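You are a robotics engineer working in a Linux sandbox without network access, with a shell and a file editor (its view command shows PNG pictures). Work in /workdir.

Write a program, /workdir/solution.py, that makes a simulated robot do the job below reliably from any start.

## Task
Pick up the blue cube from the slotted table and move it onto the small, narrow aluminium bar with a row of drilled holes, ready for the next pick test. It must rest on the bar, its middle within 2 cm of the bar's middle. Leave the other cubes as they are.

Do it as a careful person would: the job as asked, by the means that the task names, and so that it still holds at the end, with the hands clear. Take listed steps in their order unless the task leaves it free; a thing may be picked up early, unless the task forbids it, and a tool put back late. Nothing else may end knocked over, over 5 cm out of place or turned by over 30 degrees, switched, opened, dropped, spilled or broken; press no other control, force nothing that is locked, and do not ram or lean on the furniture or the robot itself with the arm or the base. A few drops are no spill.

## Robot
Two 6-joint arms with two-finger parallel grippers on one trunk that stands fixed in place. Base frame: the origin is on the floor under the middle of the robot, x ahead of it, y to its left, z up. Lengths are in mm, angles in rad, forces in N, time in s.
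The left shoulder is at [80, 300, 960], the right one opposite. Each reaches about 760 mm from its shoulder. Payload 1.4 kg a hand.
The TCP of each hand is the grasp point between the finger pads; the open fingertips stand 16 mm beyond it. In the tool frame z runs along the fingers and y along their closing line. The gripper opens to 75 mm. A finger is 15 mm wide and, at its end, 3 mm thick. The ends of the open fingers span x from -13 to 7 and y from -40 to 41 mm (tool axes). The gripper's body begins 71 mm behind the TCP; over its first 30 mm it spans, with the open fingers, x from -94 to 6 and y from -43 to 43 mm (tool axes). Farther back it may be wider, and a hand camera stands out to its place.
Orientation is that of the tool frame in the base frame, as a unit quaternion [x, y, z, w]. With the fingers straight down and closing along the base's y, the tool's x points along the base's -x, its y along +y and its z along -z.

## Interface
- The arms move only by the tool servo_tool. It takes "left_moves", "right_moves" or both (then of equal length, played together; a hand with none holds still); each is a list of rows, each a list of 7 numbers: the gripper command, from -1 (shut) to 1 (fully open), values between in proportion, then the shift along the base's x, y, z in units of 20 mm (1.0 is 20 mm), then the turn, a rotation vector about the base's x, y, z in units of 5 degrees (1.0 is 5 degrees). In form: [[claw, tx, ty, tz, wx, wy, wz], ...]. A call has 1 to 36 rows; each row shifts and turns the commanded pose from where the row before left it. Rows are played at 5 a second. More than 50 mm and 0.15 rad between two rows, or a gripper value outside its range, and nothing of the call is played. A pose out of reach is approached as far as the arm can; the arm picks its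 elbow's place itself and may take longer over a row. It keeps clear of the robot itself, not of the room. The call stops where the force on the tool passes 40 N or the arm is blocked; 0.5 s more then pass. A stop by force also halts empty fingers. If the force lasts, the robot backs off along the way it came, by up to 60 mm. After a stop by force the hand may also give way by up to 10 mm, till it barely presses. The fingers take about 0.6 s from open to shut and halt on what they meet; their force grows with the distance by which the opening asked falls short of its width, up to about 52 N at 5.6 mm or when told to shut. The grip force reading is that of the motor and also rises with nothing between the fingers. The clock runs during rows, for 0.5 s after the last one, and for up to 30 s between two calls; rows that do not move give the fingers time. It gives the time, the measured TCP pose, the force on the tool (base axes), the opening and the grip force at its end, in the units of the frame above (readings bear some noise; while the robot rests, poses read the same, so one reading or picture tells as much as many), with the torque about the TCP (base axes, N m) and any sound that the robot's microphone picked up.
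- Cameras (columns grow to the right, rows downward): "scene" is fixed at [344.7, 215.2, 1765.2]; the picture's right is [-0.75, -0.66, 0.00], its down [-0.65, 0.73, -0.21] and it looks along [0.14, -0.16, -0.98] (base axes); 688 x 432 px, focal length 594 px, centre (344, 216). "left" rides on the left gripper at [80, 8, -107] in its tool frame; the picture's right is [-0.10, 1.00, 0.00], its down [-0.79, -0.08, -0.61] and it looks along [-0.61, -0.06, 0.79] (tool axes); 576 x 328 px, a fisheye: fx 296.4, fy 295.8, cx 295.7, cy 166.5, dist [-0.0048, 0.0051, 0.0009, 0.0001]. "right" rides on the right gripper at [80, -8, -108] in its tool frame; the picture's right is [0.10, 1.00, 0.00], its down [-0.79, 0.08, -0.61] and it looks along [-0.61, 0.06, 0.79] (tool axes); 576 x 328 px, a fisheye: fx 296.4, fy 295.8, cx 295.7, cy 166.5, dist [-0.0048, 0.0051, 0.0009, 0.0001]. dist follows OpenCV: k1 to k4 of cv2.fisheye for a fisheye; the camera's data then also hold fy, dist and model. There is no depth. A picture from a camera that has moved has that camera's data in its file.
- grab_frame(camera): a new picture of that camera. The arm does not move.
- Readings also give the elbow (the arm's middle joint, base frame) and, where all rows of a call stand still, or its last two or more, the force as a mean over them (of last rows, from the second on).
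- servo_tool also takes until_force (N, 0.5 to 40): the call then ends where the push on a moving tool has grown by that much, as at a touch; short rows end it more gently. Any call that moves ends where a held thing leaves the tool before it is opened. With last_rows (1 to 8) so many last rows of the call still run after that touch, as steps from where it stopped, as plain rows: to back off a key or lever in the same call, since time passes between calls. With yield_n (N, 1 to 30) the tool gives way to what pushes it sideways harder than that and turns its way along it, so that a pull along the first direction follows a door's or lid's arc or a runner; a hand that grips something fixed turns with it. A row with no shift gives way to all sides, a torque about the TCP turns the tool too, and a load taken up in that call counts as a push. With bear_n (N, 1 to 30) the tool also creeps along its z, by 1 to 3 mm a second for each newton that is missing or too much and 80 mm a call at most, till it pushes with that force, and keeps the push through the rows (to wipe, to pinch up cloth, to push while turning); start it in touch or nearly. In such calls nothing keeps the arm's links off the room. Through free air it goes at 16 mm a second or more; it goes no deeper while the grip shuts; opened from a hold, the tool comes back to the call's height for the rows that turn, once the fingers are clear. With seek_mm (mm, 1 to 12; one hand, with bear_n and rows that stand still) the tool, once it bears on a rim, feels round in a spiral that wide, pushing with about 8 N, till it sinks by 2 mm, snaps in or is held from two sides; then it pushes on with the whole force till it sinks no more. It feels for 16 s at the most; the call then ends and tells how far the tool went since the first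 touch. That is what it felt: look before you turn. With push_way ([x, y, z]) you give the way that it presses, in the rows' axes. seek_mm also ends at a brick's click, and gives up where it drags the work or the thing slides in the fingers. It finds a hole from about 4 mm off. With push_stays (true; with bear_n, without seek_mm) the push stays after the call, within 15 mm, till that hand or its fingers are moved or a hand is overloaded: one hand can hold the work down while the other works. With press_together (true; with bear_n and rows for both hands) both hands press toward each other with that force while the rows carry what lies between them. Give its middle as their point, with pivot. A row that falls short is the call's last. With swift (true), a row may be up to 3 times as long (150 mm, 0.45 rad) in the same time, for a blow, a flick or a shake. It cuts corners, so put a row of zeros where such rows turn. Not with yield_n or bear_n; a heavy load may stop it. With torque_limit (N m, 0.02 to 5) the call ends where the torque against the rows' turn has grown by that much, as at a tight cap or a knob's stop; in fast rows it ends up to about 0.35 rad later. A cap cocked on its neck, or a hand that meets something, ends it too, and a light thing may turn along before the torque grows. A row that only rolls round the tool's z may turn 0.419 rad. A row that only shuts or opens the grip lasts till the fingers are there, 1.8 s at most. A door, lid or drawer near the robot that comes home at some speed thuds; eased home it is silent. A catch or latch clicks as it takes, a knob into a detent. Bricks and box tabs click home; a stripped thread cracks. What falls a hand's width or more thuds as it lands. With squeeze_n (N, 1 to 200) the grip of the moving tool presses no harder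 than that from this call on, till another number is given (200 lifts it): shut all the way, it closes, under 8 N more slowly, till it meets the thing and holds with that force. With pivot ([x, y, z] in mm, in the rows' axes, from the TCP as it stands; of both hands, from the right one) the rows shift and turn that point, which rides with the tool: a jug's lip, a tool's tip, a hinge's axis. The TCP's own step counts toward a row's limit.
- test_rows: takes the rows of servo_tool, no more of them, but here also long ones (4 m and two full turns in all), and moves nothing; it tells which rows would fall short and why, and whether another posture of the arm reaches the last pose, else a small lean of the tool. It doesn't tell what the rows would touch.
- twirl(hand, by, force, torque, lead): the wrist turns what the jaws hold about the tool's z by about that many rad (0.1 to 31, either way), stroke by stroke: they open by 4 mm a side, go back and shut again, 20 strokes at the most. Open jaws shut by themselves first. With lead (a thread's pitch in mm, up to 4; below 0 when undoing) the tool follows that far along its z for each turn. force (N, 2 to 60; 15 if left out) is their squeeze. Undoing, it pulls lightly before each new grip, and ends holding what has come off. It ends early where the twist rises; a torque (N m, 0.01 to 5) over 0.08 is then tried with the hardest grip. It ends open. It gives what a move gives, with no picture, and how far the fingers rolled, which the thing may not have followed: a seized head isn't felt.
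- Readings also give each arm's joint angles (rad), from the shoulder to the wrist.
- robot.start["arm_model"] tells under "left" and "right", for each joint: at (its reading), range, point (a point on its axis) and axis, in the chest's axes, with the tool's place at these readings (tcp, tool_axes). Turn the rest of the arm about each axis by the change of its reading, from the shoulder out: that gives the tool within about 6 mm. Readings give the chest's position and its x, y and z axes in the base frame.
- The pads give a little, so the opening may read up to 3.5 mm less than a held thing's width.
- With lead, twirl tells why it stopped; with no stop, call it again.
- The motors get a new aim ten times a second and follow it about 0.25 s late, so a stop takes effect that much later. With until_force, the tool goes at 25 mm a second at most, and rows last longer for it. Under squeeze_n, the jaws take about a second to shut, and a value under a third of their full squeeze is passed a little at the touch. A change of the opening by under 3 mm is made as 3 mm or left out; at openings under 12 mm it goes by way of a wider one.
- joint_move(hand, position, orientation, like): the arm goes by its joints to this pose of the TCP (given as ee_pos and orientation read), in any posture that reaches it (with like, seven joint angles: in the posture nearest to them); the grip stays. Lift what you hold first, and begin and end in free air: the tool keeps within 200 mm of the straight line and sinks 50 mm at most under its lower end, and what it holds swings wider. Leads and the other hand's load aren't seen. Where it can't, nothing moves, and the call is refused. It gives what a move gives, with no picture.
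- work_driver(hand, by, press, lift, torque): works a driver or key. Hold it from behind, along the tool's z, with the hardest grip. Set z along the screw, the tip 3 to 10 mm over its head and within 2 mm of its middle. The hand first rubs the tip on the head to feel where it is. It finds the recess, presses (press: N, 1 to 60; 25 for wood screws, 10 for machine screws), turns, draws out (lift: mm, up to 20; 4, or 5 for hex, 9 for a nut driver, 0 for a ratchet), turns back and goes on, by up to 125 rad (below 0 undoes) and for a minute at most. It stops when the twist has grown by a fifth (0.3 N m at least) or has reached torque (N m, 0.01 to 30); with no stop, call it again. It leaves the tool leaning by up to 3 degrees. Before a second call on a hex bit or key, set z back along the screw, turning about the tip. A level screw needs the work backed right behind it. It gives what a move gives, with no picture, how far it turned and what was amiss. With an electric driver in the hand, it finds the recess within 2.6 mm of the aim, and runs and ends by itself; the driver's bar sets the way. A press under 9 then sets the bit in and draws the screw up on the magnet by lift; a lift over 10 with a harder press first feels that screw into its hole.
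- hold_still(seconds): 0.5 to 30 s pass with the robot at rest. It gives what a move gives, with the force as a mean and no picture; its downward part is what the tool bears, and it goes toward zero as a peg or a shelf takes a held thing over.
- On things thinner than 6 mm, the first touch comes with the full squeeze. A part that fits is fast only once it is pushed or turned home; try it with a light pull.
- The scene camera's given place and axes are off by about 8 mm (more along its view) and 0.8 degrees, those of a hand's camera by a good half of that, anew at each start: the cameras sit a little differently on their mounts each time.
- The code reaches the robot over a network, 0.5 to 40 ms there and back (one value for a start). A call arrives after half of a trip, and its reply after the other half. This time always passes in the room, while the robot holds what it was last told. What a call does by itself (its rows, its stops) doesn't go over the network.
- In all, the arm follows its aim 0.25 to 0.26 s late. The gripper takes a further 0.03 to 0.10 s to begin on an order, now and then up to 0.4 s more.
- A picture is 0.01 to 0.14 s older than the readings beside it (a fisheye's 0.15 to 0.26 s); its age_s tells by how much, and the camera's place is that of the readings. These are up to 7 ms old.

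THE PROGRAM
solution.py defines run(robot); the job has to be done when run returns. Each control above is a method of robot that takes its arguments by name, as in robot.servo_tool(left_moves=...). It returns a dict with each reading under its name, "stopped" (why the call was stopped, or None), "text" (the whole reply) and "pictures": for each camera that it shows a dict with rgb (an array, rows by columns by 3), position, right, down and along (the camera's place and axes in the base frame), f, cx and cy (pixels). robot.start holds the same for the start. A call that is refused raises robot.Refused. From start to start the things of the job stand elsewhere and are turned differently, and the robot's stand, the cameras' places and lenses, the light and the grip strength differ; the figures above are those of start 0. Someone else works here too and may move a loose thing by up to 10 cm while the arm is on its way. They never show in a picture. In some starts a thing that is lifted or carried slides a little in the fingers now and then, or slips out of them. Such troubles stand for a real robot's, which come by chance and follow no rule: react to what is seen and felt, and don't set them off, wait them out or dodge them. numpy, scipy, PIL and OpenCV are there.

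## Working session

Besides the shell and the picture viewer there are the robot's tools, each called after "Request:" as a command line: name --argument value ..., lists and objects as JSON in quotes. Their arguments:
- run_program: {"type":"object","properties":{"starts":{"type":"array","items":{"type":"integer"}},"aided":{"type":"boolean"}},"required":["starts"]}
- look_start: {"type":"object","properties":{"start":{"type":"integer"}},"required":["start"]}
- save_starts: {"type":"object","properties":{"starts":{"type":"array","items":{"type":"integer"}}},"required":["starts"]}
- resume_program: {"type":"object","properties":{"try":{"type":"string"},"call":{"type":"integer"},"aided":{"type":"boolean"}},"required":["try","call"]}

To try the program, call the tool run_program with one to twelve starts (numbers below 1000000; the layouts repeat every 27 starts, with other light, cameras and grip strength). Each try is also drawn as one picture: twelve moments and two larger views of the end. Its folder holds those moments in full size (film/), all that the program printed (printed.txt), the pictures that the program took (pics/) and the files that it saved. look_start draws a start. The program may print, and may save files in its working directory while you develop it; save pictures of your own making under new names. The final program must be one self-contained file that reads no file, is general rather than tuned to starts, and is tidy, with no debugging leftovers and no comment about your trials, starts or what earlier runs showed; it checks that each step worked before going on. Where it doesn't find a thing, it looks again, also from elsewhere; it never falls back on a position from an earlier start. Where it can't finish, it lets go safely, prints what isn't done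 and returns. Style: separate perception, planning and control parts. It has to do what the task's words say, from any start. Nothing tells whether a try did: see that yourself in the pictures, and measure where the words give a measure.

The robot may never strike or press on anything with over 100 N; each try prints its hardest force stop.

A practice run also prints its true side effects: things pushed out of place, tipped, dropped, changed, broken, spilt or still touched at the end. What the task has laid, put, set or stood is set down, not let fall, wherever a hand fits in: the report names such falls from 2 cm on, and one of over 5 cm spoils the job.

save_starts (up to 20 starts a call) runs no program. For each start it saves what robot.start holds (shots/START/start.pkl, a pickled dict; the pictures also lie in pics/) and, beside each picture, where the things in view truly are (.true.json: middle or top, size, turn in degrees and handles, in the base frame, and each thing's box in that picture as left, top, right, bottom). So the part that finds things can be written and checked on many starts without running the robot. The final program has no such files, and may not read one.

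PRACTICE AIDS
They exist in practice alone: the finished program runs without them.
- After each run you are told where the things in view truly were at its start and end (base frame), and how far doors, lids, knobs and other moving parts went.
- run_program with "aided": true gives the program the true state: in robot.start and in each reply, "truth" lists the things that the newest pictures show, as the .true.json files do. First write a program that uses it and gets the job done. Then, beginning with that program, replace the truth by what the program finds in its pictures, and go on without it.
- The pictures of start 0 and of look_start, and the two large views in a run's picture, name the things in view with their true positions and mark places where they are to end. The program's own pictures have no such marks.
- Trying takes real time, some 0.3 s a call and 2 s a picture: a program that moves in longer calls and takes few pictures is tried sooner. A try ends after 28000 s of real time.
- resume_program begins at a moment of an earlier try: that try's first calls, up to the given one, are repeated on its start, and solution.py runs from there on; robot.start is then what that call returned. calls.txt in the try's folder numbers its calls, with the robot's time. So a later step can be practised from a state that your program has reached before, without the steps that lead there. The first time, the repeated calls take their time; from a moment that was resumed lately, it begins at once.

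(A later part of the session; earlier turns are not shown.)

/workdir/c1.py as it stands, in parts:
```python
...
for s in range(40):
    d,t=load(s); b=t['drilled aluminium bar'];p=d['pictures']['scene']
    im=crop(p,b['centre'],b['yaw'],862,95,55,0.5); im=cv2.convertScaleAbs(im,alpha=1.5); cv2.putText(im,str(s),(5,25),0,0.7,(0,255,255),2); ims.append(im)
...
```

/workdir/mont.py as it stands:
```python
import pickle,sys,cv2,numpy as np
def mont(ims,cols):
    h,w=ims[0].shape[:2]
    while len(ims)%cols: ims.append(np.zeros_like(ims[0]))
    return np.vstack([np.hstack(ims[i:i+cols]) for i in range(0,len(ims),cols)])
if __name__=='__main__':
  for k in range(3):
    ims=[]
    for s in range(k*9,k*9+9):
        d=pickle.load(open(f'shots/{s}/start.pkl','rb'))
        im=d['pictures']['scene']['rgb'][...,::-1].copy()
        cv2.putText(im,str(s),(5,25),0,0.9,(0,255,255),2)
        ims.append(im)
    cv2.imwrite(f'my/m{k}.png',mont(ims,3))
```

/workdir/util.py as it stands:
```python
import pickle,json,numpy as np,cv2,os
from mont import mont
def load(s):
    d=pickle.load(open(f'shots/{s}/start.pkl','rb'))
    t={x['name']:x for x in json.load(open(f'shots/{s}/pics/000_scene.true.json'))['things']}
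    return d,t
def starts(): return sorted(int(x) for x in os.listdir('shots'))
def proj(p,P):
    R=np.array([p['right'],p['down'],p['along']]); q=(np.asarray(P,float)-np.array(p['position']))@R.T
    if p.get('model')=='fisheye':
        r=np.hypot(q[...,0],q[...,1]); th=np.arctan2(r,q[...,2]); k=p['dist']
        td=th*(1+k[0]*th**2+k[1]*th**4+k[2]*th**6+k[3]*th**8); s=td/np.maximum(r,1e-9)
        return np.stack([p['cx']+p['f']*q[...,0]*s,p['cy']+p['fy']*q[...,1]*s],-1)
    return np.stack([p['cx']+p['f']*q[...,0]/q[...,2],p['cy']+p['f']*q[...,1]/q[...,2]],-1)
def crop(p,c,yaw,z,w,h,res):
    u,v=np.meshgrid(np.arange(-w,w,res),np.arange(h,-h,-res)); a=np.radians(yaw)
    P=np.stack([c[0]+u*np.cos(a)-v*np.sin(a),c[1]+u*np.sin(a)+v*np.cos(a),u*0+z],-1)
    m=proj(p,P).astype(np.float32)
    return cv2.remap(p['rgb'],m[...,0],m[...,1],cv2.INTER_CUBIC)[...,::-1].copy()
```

Request:
run_program --starts '[0,1,22]' --aided true

```text
start 0: the program ran to its end; ended at 40 s after 51 calls; force stops 0; side effects: none; picture: runs/003_start0/film.png
truly, at the start (base frame, mm): blue cube middle [531.0, 14.0, 875.0], turned 177.0 degrees; drilled aluminium bar middle [605.0, 235.0, 856.0], turned -166.0 degrees; red cube middle [752.0, -174.0, 875.0], turned 68.0 degrees; white cube middle [827.0, -323.0, 875.0], turned 65.0 degrees
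truly, at the end (base frame, mm): blue cube middle [605.0, 240.0, 887.0], turned 173.0 degrees; drilled aluminium bar middle [605.0, 235.0, 856.0], turned -166.0 degrees
5, -0.7] 74.9 0.1 None []
left t 19.3 cmd [506.   15.3 920. ] err [ 0.2 -2.   7.1] [-0.2 -0.8 -0. ] F [-0.9, -0.3, 1.4] 74.9 0.1 None []
left t 21.1 cmd [531.  14. 885.] err [-3.1  0.7  3.1] [ 0.3 -0.2  0.1] F [-4.1, 3.3, 0.3] 74.9 0.1 None []
left t 22.6 cmd [531.  14. 885.] err [-0.9 -0.6  3.2] [-0.2 -0.3 -0. ] F [-5.0, 3.0, 0.8] 49.7 52.2 None []
left t 24.2 cmd [531.  14. 930.] err [-2.5 -0.4  2.5] [-0.2 -0.3 -0. ] F [-11.6, 8.8, -4.2] 49.7 51.8 None []
left t 28.0 cmd [545.9 245.4 930. ] err [-4.5 -1.5 -8.6] [0.5 1.1 0. ] F [-3.0, -0.3, -3.2] 49.7 51.9 None []
left t 29.4 cmd [605. 235. 930.] err [-2.4  1.6  3.9] [ 0.3 -0.4 -0. ] F [-10.5, 1.0, -3.4] 49.7 51.6 None []
left t 30.8 cmd [605. 235. 917.] err [-0.6  2.2  5.7] [ 0.3 -0.3 -0. ] F [6.1, -0.6, 2.4] 49.7 51.7 None []
[{'name': 'blue cube', 'centre': [603.0, 241.0, 911.0], 'size': [50.0, 50.0, 50.0], 'yaw': 173.0, 'tilt': 2, 'foot_top_z': [885.0, 937.0]}]
left t 31.8 cmd [605. 235. 907.] err [-1.3  1.4  2.5] [ 0.3  0.2 -0. ] F [-0.8, 0.3, 0.5] 49.7 52.1 None []
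[{'name': 'blue cube', 'centre': [603.0, 241.0, 898.0], 'size': [50.0, 50.0, 50.0], 'yaw': 173.0, 'tilt': 2, 'foot_top_z': [872.0, 925.0]}]
left t 32.6 cmd [605. 235. 902.] err [-0.9  1.7  2.2] [ 0.3  0.1 -0. ] F [3.1, -0.8, 2.4] 49.7 51.7 None []
[{'name': 'blue cube', 'centre': [603.0, 241.0, 893.0], 'size': [50.0, 50.0, 50.0], 'yaw': 173.0, 'tilt': 2, 'foot_top_z': [866.0, 919.0]}]
left t 33.4 cmd [605. 235. 897.] err [-1.2  1.6  1.9] [ 0.3  0.2 -0. ] F [2.3, -0.1, 1.4] 49.7 52.3 None []
[{'name': 'blue cube', 'centre': [603.0, 241.0, 888.0], 'size': [50.0, 50.0, 50.0], 'yaw': 173.0, 'tilt': 2, 'foot_top_z': [861.0, 914.0]}]
left t 34.2 cmd [605. 235. 892.] err [-0.3  1.4  6.8] [ 0.3 -0.1 -0. ] F [4.0, 0.0, 3.8] 49.7 52.0 None []
[{'name': 'blue cube', 'centre': [604.0, 241.0, 888.0], 'size': [50.0, 50.0, 50.0], 'yaw': 173.0, 'tilt': 2, 'foot_top_z': [861.0, 914.0]}]
left t 35.0 cmd [605. 235. 887.] err [-0.3  0.2 11.8] [ 0.3 -0.5 -0.1] F [10.0, -0.3, 5.1] 49.7 51.3 None []
[{'name': 'blue cube', 'centre': [604.0, 241.0, 888.0], 'size': [50.0, 50.0, 50.0], 'yaw': 173.0, 'tilt': 3, 'foot_top_z': [861.0, 914.0]}]
left t 36.0 cmd [605. 235. 887.] err [-0.5  1.3  8.3] [ 0.3 -0.5 -0. ] F [-1.6, 0.4, 1.6] 74.5 0.0 None []
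left t 38.0 cmd [575.5 240.2 949. ] err [ 2.2 -0.1 -5.1] [ 0.3  0.2 -0. ] F [7.1, -1.1, 0.4] 74.5 0.0 None []
left t 39.5 cmd [ 486.8  255.8 1017. ] err [ 4.  -2.4  0. ] [ 0.1 -0.3  0.1] F [6.8, -1.6, 2.9] 74.5 0.0 None []

start 1: the program ran to its end; ended at 37 s after 51 calls; force stops 0; side effects: none; picture: runs/003_start1/film.png
truly, at the start (base frame, mm): blue cube middle [487.0, -149.0, 875.0], turned -35.0 degrees; drilled aluminium bar middle [395.0, 21.0, 856.0], turned 147.0 degrees; red cube middle [702.0, -224.0, 875.0], turned 68.0 degrees; white cube middle [777.0, -373.0, 875.0], turned 65.0 degrees
truly, at the end (base frame, mm): blue cube middle [406.0, 12.0, 887.0], turned -52.0 degrees; drilled aluminium bar middle [395.0, 21.0, 856.0], turned 147.0 degrees; red cube middle [702.0, -224.0, 875.0], turned 68.0 degrees
 [6.9, 1.8, 2.1] 75.0 0.0 None []
right t 17.9 cmd [ 472.7 -169.5  920. ] err [ 1.1 -1.5  6.8] [ 0.5 -0.5  0.2] F [0.2, -0.6, 1.7] 75.0 0.0 None []
right t 19.6 cmd [ 487. -149.  885.] err [-2.3 -2.9  2.1] [0.2 0.3 0.1] F [-5.9, -2.4, -0.4] 75.0 0.0 None []
right t 21.1 cmd [ 487. -149.  885.] err [-0.6 -1.8  2.1] [0.2 0.  0.3] F [-4.8, -2.5, 0.8] 49.6 56.8 None []
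right t 22.6 cmd [ 487. -149.  930.] err [-2.  -2.4 -5.6] [-0.2  0.9  0.2] F [-6.4, -2.3, -3.0] 49.6 56.8 None []
right t 25.7 cmd [349.  -17.6 930. ] err [ 0.9 -1.7 -5.2] [-0.5  1.1  0.3] F [4.1, 3.1, -0.3] 49.1 53.8 None []
right t 27.3 cmd [395.  21. 930.] err [-0.9 -1.9  0.7] [0.5 0.2 0.2] F [-5.4, -5.7, -3.2] 49.1 53.8 None []
right t 28.4 cmd [395.  21. 917.] err [ 0.7 -1.7  5.6] [0.7 0.  0. ] F [0.8, 2.9, 1.8] 49.1 53.6 None []
[{'name': 'blue cube', 'centre': [406.0, 12.0, 907.0], 'size': [50.0, 50.0, 50.0], 'yaw': -52.0, 'tilt': 3, 'foot_top_z': [881.0, 933.0]}]
right t 29.4 cmd [395.  21. 907.] err [-0.2 -0.5  6. ] [ 0.7 -0.   0.2] F [0.9, 0.8, 1.9] 49.1 53.5 None []
[{'name': 'blue cube', 'centre': [406.0, 12.0, 897.0], 'size': [50.0, 50.0, 50.0], 'yaw': -52.0, 'tilt': 3, 'foot_top_z': [871.0, 924.0]}]
right t 30.1 cmd [395.  21. 902.] err [ 0.1 -0.7  5.4] [0.6 0.1 0.2] F [-0.5, 0.9, 1.6] 49.1 53.3 None []
[{'name': 'blue cube', 'centre': [407.0, 13.0, 892.0], 'size': [50.0, 50.0, 50.0], 'yaw': -52.0, 'tilt': 3, 'foot_top_z': [865.0, 918.0]}]
right t 30.8 cmd [395.  21. 897.] err [-0.3 -0.5  6.7] [0.5 0.1 0.1] F [-1.4, -1.0, 2.7] 49.1 53.8 None []
[{'name': 'blue cube', 'centre': [406.0, 12.0, 888.0], 'size': [50.0, 50.0, 50.0], 'yaw': -52.0, 'tilt': 3, 'foot_top_z': [862.0, 915.0]}]
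right t 31.5 cmd [395.  21. 892.] err [ 0.2 -0.8 11.5] [0.7 0.  0.1] F [3.4, 4.2, 6.5] 49.1 53.6 None []
[{'name': 'blue cube', 'centre': [406.0, 12.0, 888.0], 'size': [50.0, 50.0, 50.0], 'yaw': -52.0, 'tilt': 3, 'foot_top_z': [862.0, 914.0]}]
right t 32.3 cmd [395.  21. 887.] err [ 0.4 -0.5 15.9] [ 0.9 -0.3  0.1] F [2.9, 2.0, 6.9] 49.1 53.4 None []
[{'name': 'blue cube', 'centre': [407.0, 13.0, 888.0], 'size': [50.0, 50.0, 50.0], 'yaw': -52.0, 'tilt': 3, 'foot_top_z': [862.0, 914.0]}]
right t 33.2 cmd [395.  21. 887.] err [1.3 0.4 8.6] [ 0.8 -0.3  0.1] F [0.5, 1.1, 3.1] 75.0 0.2 None []
right t 35.1 cmd [379.3   7.8 953.4] err [-0.8 -2.4 -9.7] [-0.6  1.   0.2] F [0.5, 0.2, -2.3] 75.0 0.1 None []
right t 36.6 cmd [ 303.1  -56.1 1017. ] err [ 2.7  0.8 -2.3] [0.1 0.2 0.2] F [4.1, 2.6, 2.4] 75.0 0.1 None []

start 22: the program ran to its end; ended at 38 s after 51 calls; force stops 0; side effects: none; picture: runs/003_start22/film.png
truly, at the start (base frame, mm): blue cube middle [535.0, -81.0, 875.0], turned 66.0 degrees; drilled aluminium bar middle [570.0, 97.0, 856.0], turned 158.0 degrees; red cube middle [752.0, -224.0, 875.0], turned 68.0 degrees; white cube middle [827.0, -373.0, 875.0], turned 65.0 degrees
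truly, at the end (base frame, mm): blue cube middle [577.0, 95.0, 887.0], turned 70.0 degrees; drilled aluminium bar middle [570.0, 97.0, 856.0], turned 158.0 degrees
] F [5.1, -3.0, 1.7] 74.9 0.2 None []
left t 19.3 cmd [512.2 -70.8 920. ] err [-1.9  0.7  1.8] [0.1 0.5 0. ] F [-6.6, 4.9, -1.1] 74.9 0.1 None []
left t 21.0 cmd [535. -81. 885.] err [-3.4  0.4  6. ] [-0.   0.1  0.2] F [-7.0, 5.3, -0.5] 74.9 0.0 None []
left t 22.6 cmd [535. -81. 885.] err [-1.5 -1.4  6.3] [-0.2 -0.2  0.1] F [0.6, -0.5, 2.3] 49.5 50.8 None []
left t 24.2 cmd [535. -81. 930.] err [-1.6 -0.3  4.3] [-0.2 -0.2  0.1] F [-6.2, 5.2, -2.4] 49.5 50.8 None []
left t 27.5 cmd [513.6 117.5 930. ] err [-2.7  0.4 -4.4] [0.2 1.2 0.1] F [4.7, -4.0, -0.3] 49.5 50.9 None []
left t 29.0 cmd [570.  97. 930.] err [-3.  -0.4  2.2] [-0.1  0.   0.2] F [-5.7, 2.2, -1.8] 49.5 51.4 None []
left t 30.2 cmd [570.  97. 917.] err [ 1.2 -1.1  7.9] [-0.2 -0.1  0.3] F [-1.0, -1.1, 1.0] 49.5 51.1 None []
[{'name': 'blue cube', 'centre': [574.0, 95.0, 912.0], 'size': [50.0, 50.0, 50.0], 'yaw': 69.0, 'tilt': 1, 'foot_top_z': [887.0, 938.0]}]
left t 31.1 cmd [570.  97. 907.] err [ 0.  -0.6  7.9] [-0.1  0.   0.4] F [-0.8, -0.7, 1.3] 49.5 50.8 None []
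[{'name': 'blue cube', 'centre': [573.0, 96.0, 902.0], 'size': [50.0, 50.0, 50.0], 'yaw': 69.0, 'tilt': 1, 'foot_top_z': [877.0, 928.0]}]
left t 31.8 cmd [570.  97. 902.] err [ 0.  -0.2  7.1] [-0.1  0.   0.4] F [0.4, -0.8, 2.0] 49.5 50.6 None []
[{'name': 'blue cube', 'centre': [573.0, 97.0, 897.0], 'size': [50.0, 50.0, 50.0], 'yaw': 70.0, 'tilt': 1, 'foot_top_z': [871.0, 922.0]}]
left t 32.6 cmd [570.  97. 897.] err [ 0.5 -0.1  7.1] [-0.1  0.   0.4] F [-1.5, -0.2, 1.8] 49.5 51.0 None []
[{'name': 'blue cube', 'centre': [573.0, 97.0, 892.0], 'size': [50.0, 50.0, 50.0], 'yaw': 70.0, 'tilt': 1, 'foot_top_z': [866.0, 917.0]}]
left t 33.3 cmd [570.  97. 892.] err [ 1.3 -1.2  8.3] [-0.2 -0.3  0.3] F [3.0, -1.3, 1.7] 49.5 51.0 None []
[{'name': 'blue cube', 'centre': [575.0, 96.0, 888.0], 'size': [50.0, 50.0, 50.0], 'yaw': 69.0, 'tilt': 1, 'foot_top_z': [862.0, 913.0]}]
left t 34.0 cmd [570.  97. 887.] err [ 3.  -2.4 12.6] [-0.5 -0.9  0.4] F [-2.7, 1.2, 1.6] 49.5 50.8 None []
[{'name': 'blue cube', 'centre': [577.0, 95.0, 888.0], 'size': [50.0, 50.0, 50.0], 'yaw': 69.0, 'tilt': 2, 'foot_top_z': [862.0, 914.0]}]
left t 34.9 cmd [570.  97. 887.] err [ 2.2 -2.1 11.1] [-0.4 -0.7  0.3] F [-0.3, -0.2, 2.0] 74.9 0.1 None []
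left t 36.9 cmd [533.8 110.2 943. ] err [ 4.  -2.6 -3.2] [-0.2 -0.1  0.2] F [2.2, -0.7, -0.9] 74.9 0.0 None []
left t 38.4 cmd [ 457.2  138.  1017. ] err [ 5.3 -2.2  0.1] [-0.3 -0.1 -0.2] F [6.6, -3.0, 2.2] 74.9 0.0 None []
```

```bash
cd /workdir; ls runs/003_start22 runs/003_start22/pics | head -40; head -c 5000 runs/003_start22/printed.txt; cat > v.py <<'E'
from util import *
import sys
log=pickle.load(open(sys.argv[1]+'/log.pkl','rb'));ims=[]
for tag,c,r,rd in log:
    if tag in('down20','down10','down5','down-5'): continue
    im=cv2.resize(r['pictures'][c]['rgb'][...,::-1],(576,328)).copy();cv2.putText(im,tag,(5,25),0,0.7,(0,255,255),2);ims.append(im)
cv2.imwrite('my/v.png',mont(ims,3))
E
python3 v.py runs/003_start22
```

```text
runs/003_start22:
calls.txt
film
film.png
log.pkl
pics
printed.txt
solution.py

runs/003_start22/pics:
000_left.json
000_left.png
000_right.json
000_right.png
000_scene.json
000_scene.png
006_scene.json
006_scene.png
008_left.json
008_left.png
011_left.json
011_left.png
012_scene.json
012_scene.png
023_left.json
023_left.png
025_left.json
025_left.png
028_left.json
028_left.png
030_left.json
030_left.png
031_scene.json
031_scene.png
033_left.json
033_left.png
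035_left.json
035_left.png
036_scene.json
036_scene.png
{'blue cube': {'name': 'blue cube', 'centre': [535.0, -81.0, 875.0], 'size': [50.0, 50.0, 50.0], 'yaw': 66.0, 'tilt': 0, 'foot_top_z': [850.0, 900.0]}, 'drilled aluminium bar': {'name': 'drilled aluminium bar', 'centre': [570.0, 97.0, 856.0], 'size': [114.0, 46.0, 12.0], 'yaw': 158.0, 'tilt': 0, 'foot_top_z': [850.0, 862.0]}, 'red cube': {'name': 'red cube', 'centre': [752.0, -224.0, 875.0], 'size': [50.0, 50.0, 50.0], 'yaw': 68.0, 'tilt': 0, 'foot_top_z': [850.0, 900.0]}, 'white cube': {'name': 'white cube', 'centre': [827.0, -373.0, 875.0], 'size': [50.0, 50.0, 50.0], 'yaw': 65.0, 'tilt': 0, 'foot_top_z': [850.0, 900.0]}}
left t 1.4 cmd [397.3 302.9 965.3] err [-1.3 -0.3 -6.2] [-0.1  1.   0. ] F [-0.9, -0.1, -2.6] 74.9 0.1 None []
left t 3.3 cmd [ 300.  420. 1000.] err [ 2.2  0.3 -1.3] [0.  0.4 0.2] F [-1.9, -1.7, -1.4] 74.9 0.1 None []
right t 4.6 cmd [ 397.4 -299.5  964.6] err [-1.8  0.2 -6.2] [-0.1  1.1 -0. ] F [-0.5, -0.1, -2.6] 74.9 0.0 None []
right t 6.5 cmd [ 300. -420. 1000.] err [ 1.9 -1.5 -1.7] [-0.1  0.5 -0.2] F [5.0, -2.6, 3.8] 74.9 0.1 None []
clock: 4.6
left_ee_pos: [302.1, 420.2, 998.7]
left_orientation: [-0.2, 0.98, 0.001, -0.003]
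left_force: [2.9, 1.0, 0.8]
left_torque: [0.04, 0.02, 0.02]
left_grip_width: 74.9
left_finger_force: 0.1
left_joint angles: [-0.45, 0.168, 0.0, 1.571, 1.408, 1.574, -0.047]
left_elbow: [118.0, 328.2, 1220.0]
right_ee_pos: [395.6, -299.3, 958.4]
right_orientation: [-0.006, 1.0, -0.004, -0.009]
right_force: [-0.5, -0.1, -2.6]
right_torque: [-0.01, -0.05, 0.02]
right_grip_width: 74.9
right_finger_force: 0.0
right_joint angles: [0.007, 0.436, 0.0, 1.381, 1.342, 1.578, -0.005]
right_elbow: [190.9, -299.0, 1198.9]
right joints allow a turn about the tool's z of: [2.094, -2.094]
chest position: [0.1, -0.0, 959.9]
chest axes: [[1.0, 0.0, 0.0], [0.0, 1.0, 0.0], [0.0, 0.0, 1.0]]
['stopped', 'text', 'clock', 'left_ee_pos', 'left_orientation', 'left_force', 'left_torque', 'left_grip_width', 'left_finger_force', 'left_joint angles', 'left_elbow', 'right_ee_pos', 'right_orientation', 'right_force', 'right_torque', 'right_grip_width', 'right_finger_force', 'right_joint angles', 'right_elbow', "right joints allow a turn about the tool's z of", 'chest position', 'chest axes', 'truth', 'pictures']
taken ['stopped', 'text', 'taken', 'truth', 'pictures']
(40, 'left', 336.0, -20)
left t 11.3 cmd [480.2 -56.6 995. ] err [-1.6  1.4  5.1] [-0.6  0.2  0.2] F [-8.4, 9.3, -5.2] 74.9 0.1 None []
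left t 12.4 cmd [498.5 -64.7 945. ] err [-0.1 -0.5 10.9] [-0.7 -0.4  0.1] F [-2.0, 0.5, 2.2] 74.9 0.1 None []
{'name': 'blue cube', 'centre': [535.0, -81.0, 875.0], 'size': [50.0, 50.0, 50.0], 'yaw': 66.0, 'tilt': 0, 'foot_top_z': [850.0, 900.0]}
left t 13.2 cmd [500.5 -64.7 945. ] err [-1.9 -0.5  6.8] [-0.3 -0.1  0.2] F [-4.4, 2.9, -0.8] 74.9 0.1 None []
left t 13.9 cmd [502.5 -64.7 945. ] err [-1.9 -1.2  5.2] [-0.3 -0.1  0.2] F [-4.6, 4.6, -1.1] 74.9 0.0 None []
left t 14.6 cmd [506.5 -64.7 945. ] err [-0.5 -0.7  6.7] [-0.6 -0.4  0.2] F [-9.3, 8.8, -3.7] 74.9 0.0 None []
left t 15.3 cmd [506.5 -60.7 945. ] err [ 0.4 -2.   4.1] [-0.3 -0.2  0.2] F [2.7, -2.4, 0.8] 74.9 0.0 None []
left t 16.0 cmd [506.5 -56.7 945. ] err [-0.7 -0.5 -5.2] [0.4 0.6 0.3] F [4.2, -5.1, 0.6] 74.9 0.1 None []
left t 16.8 cmd [506.5 -56.7 949. ] err [-0.4 -0.2 -8.4] [0.4 0.7 0.3] F [4.3, -4.4, 0.5] 74.9 0.1 None []
left t 17.5 cmd [506.5 -56.7 953. ] err [-0.5  0.4 -8.8] [0.5 0.7 0.2] F [-1.4, 0.3, -2.1] 74.9 0.0 None []
left t 18.2 cmd [498.5 -64.7 945. ] err [ 1.4  1.  -3.6] [ 0.2  0.6 -0.2] F [5.1, -3.0, 1.7] 74.9 0.2 None []
left t 19.3 cmd [512.2 -70.8 920. ] err [-1.9  0.7  1.8] [0.1 0.5 0. ] F [-6.6, 4.9, -1.1] 74.9 0.1 None []
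left t 21.0 cmd [535. -81. 885.] err [-3.4  0.4  6. ] [-0.   0.1  0.2] F [-7.0, 5.3, -0.5] 74.9 0.0 None []
left t 22.6 cmd [535. -81. 885.] err [-1.5 -1.4  6.3] [-0.2 -0.2  0.1] F [0.6, -0.5, 2.3] 49.5 50.8 None []
left t 24.2 cmd [535. -81. 930.] err [-1.6 -0.3  4.3] [-0.2 -0.2  0.1] F [-6.2, 5.2, -2.4] 49.5 50.8 None []
left t 27.5 cmd [513.6 117.5 930. ] err [-2.7  0.4 -4.4] [0.2 1.2 0.1] F [4.7, -4.0, -0.3] 49.5 50.9 None []
left t 29.0 cmd [570.  97. 930.] err [-3.  -0.4  2.2] [-0.1  0.   0.2] F [-5.7, 2.2, -1.8] 49.5 51.4 None []
left t 30.2 cmd [570.  97. 917.] err [ 1.2 -1.1  7.9] [-0.2 -0.1  0.3] F [-1.0, -1.1, 1.0] 49.5 51.1 None []
[{'name': 'blue cube', 'centre': [574.0, 95.0, 912.0], 'size': [50.0, 50.0, 50.0], 'yaw': 69.0, 'tilt': 1, 'foot_top_z': [887.0, 938.0]}]
left t 31.1 cmd [570.  97. 907.] err [ 0.  -0.6  7.9] [-0.1  0.   0.4] F [-0.8, -0.7, 1.3] 49.5 50.8 None []
[{'name': 'blue cube', 'centre': [573.0, 96.0, 902.0], 'size': [50.0, 50.0, 50.0], 'yaw': 69.0, 'tilt': 1, 'foot_top_z': [877.0, 928.0]}]
left t 31.8 cmd [570.  97. 902.] err [ 0.  -0.2  7.1] [-0.1  0.   0.4] F [0.4, -0.8, 2.0] 49.5 50.6 None []
[{'name': 'blue cube', 'centre': [573.0, 97.0, 897.0], 'size': [50.0, 50.0, 50.0], 'yaw': 70.0, 'tilt': 1, 'foot_top_z': [871.0, 922.0]}]
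left t 32.6 cmd [570.  97. 897
```

View /workdir/my/v.png

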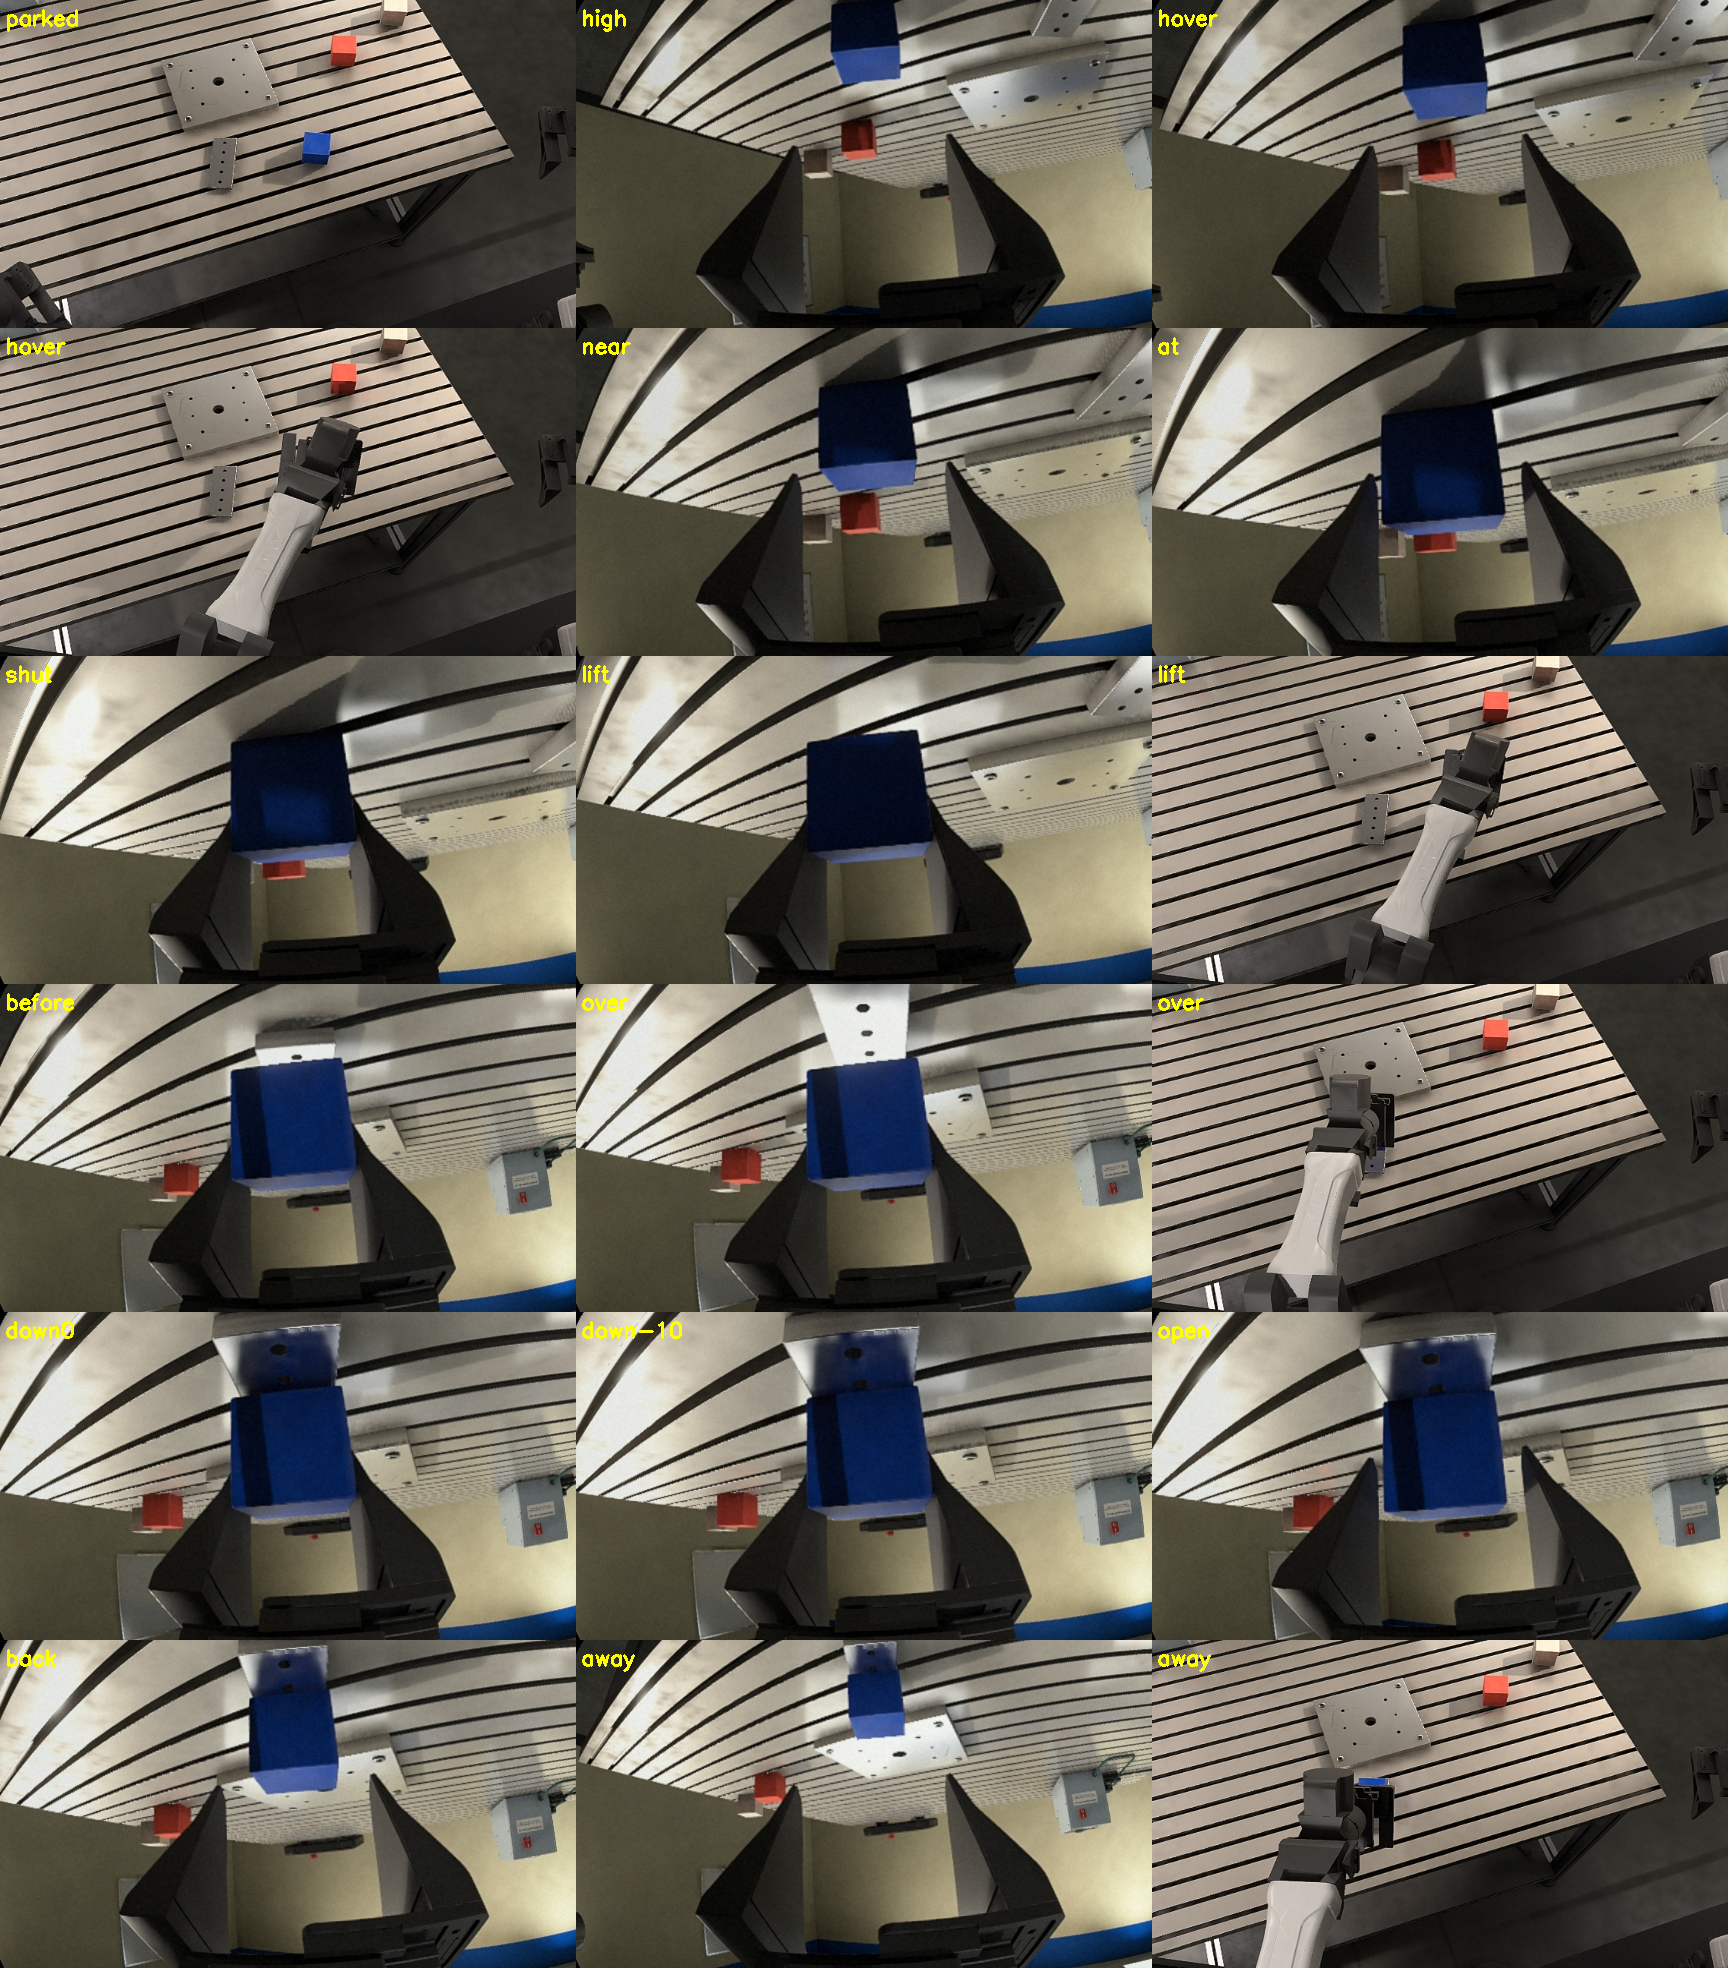

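View /workdir/runs/003_start22/film.png

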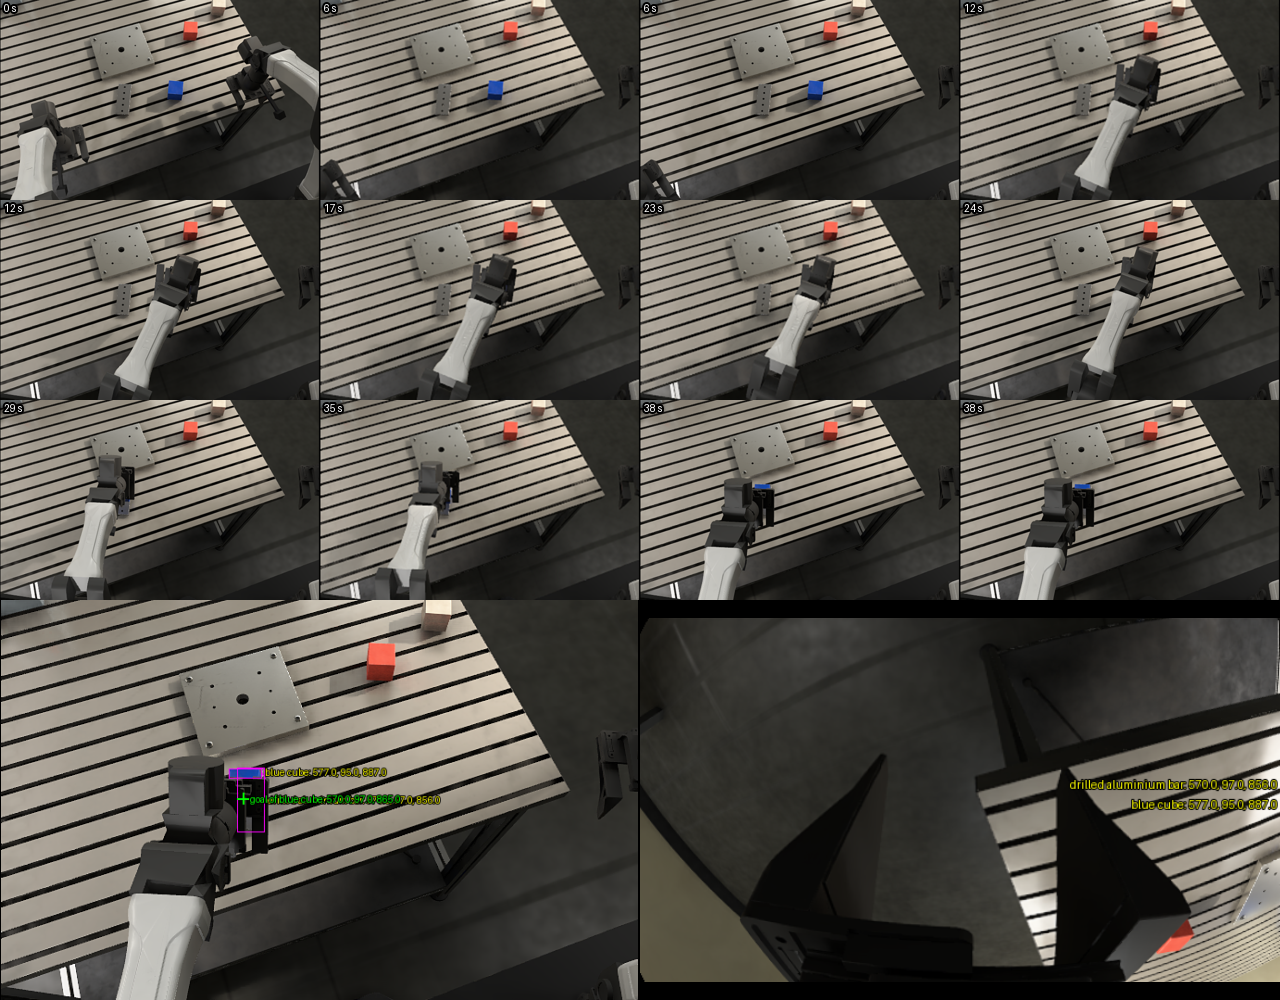

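```bash
cd /workdir; cat > p1.py <<'E'
from util import *
res=[]
for s in range(40):
    d,t=load(s);p=d['pictures']['scene'];rc=t['red cube']['centre']
    im=crop(p,[rc[0]-100,0],0,850,230,200,1.0).mean(2)
    g=np.log(im+10);g=g-cv2.GaussianBlur(g,(0,0),10)
    u,v=np.meshgrid(np.arange(-230,230.),np.arange(200,-200,-1.))
    best=max((abs((g*np.exp(2j*np.pi*(u+a*v)/P))[::6].sum()),P,a) for P in np.arange(44,53,0.1) for a in np.arange(-0.03,0.031,0.01))
    res.append(best[1])
print(np.round(res,1),np.mean(res),np.std(res))
d,t=load(22)
log=pickle.load(open('runs/003_start22/log.pkl','rb'))
p=log[0][2]['pictures']['scene']
cv2.imwrite('my/v.png',crop(p,[650,0],-90,850,550,350,1.0))
p=log[7][2]['pictures']['left'];print(log[7][0],p['rgb'][130,222:240].tolist(),p['rgb'][72:86,290].tolist(),p['rgb'][190:208,290].tolist(),p['rgb'][180,348:362].tolist())
E
python3 p1.py
```

```text
[49.3 49.5 49.4 51.  49.  50.7 49.1 50.2 49.8 50.3 49.1 49.6 49.5 49.7
 49.6 49.5 49.  50.4 50.3 49.6 49.6 50.2 50.9 50.1 49.1 49.6 50.4 49.5
 49.1 50.1 50.  49.6 49.6 49.6 50.2 48.7 50.3 49.8 49.8 49.6] 49.76000000000008 0.5281098370604433
lift [[104, 98, 87], [112, 106, 95], [141, 136, 122], [173, 166, 151], [180, 171, 158], [182, 172, 157], [177, 168, 152], [165, 159, 146], [121, 118, 112], [36, 37, 40], [3, 8, 21], [6, 12, 31], [5, 12, 33], [5, 12, 33], [3, 10, 32], [5, 12, 33], [6, 12, 34], [2, 9, 30]] [[21, 19, 15], [20, 18, 13], [18, 14, 10], [40, 37, 30], [107, 104, 98], [182, 180, 179], [86, 87, 96], [24, 30, 51], [8, 18, 47], [6, 19, 51], [7, 20, 52], [5, 18, 49], [4, 18, 49], [5, 20, 48]] [[10, 13, 26], [46, 48, 58], [74, 76, 85], [86, 87, 97], [86, 88, 100], [85, 89, 102], [87, 91, 109], [89, 96, 119], [89, 96, 124], [89, 99, 132], [86, 97, 134], [90, 102, 141], [94, 106, 148], [93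, 105, 142], [87, 95, 118], [79, 80, 84], [71, 70, 59], [72, 68, 52]] [[2, 9, 26], [3, 10, 26], [5, 11, 27], [6, 11, 27], [3, 8, 24], [3, 7, 23], [5, 8, 20], [4, 8, 16], [9, 12, 16], [27, 25, 27], [33, 31, 31], [26, 24, 23], [19, 18, 16], [15, 13, 11]]
```

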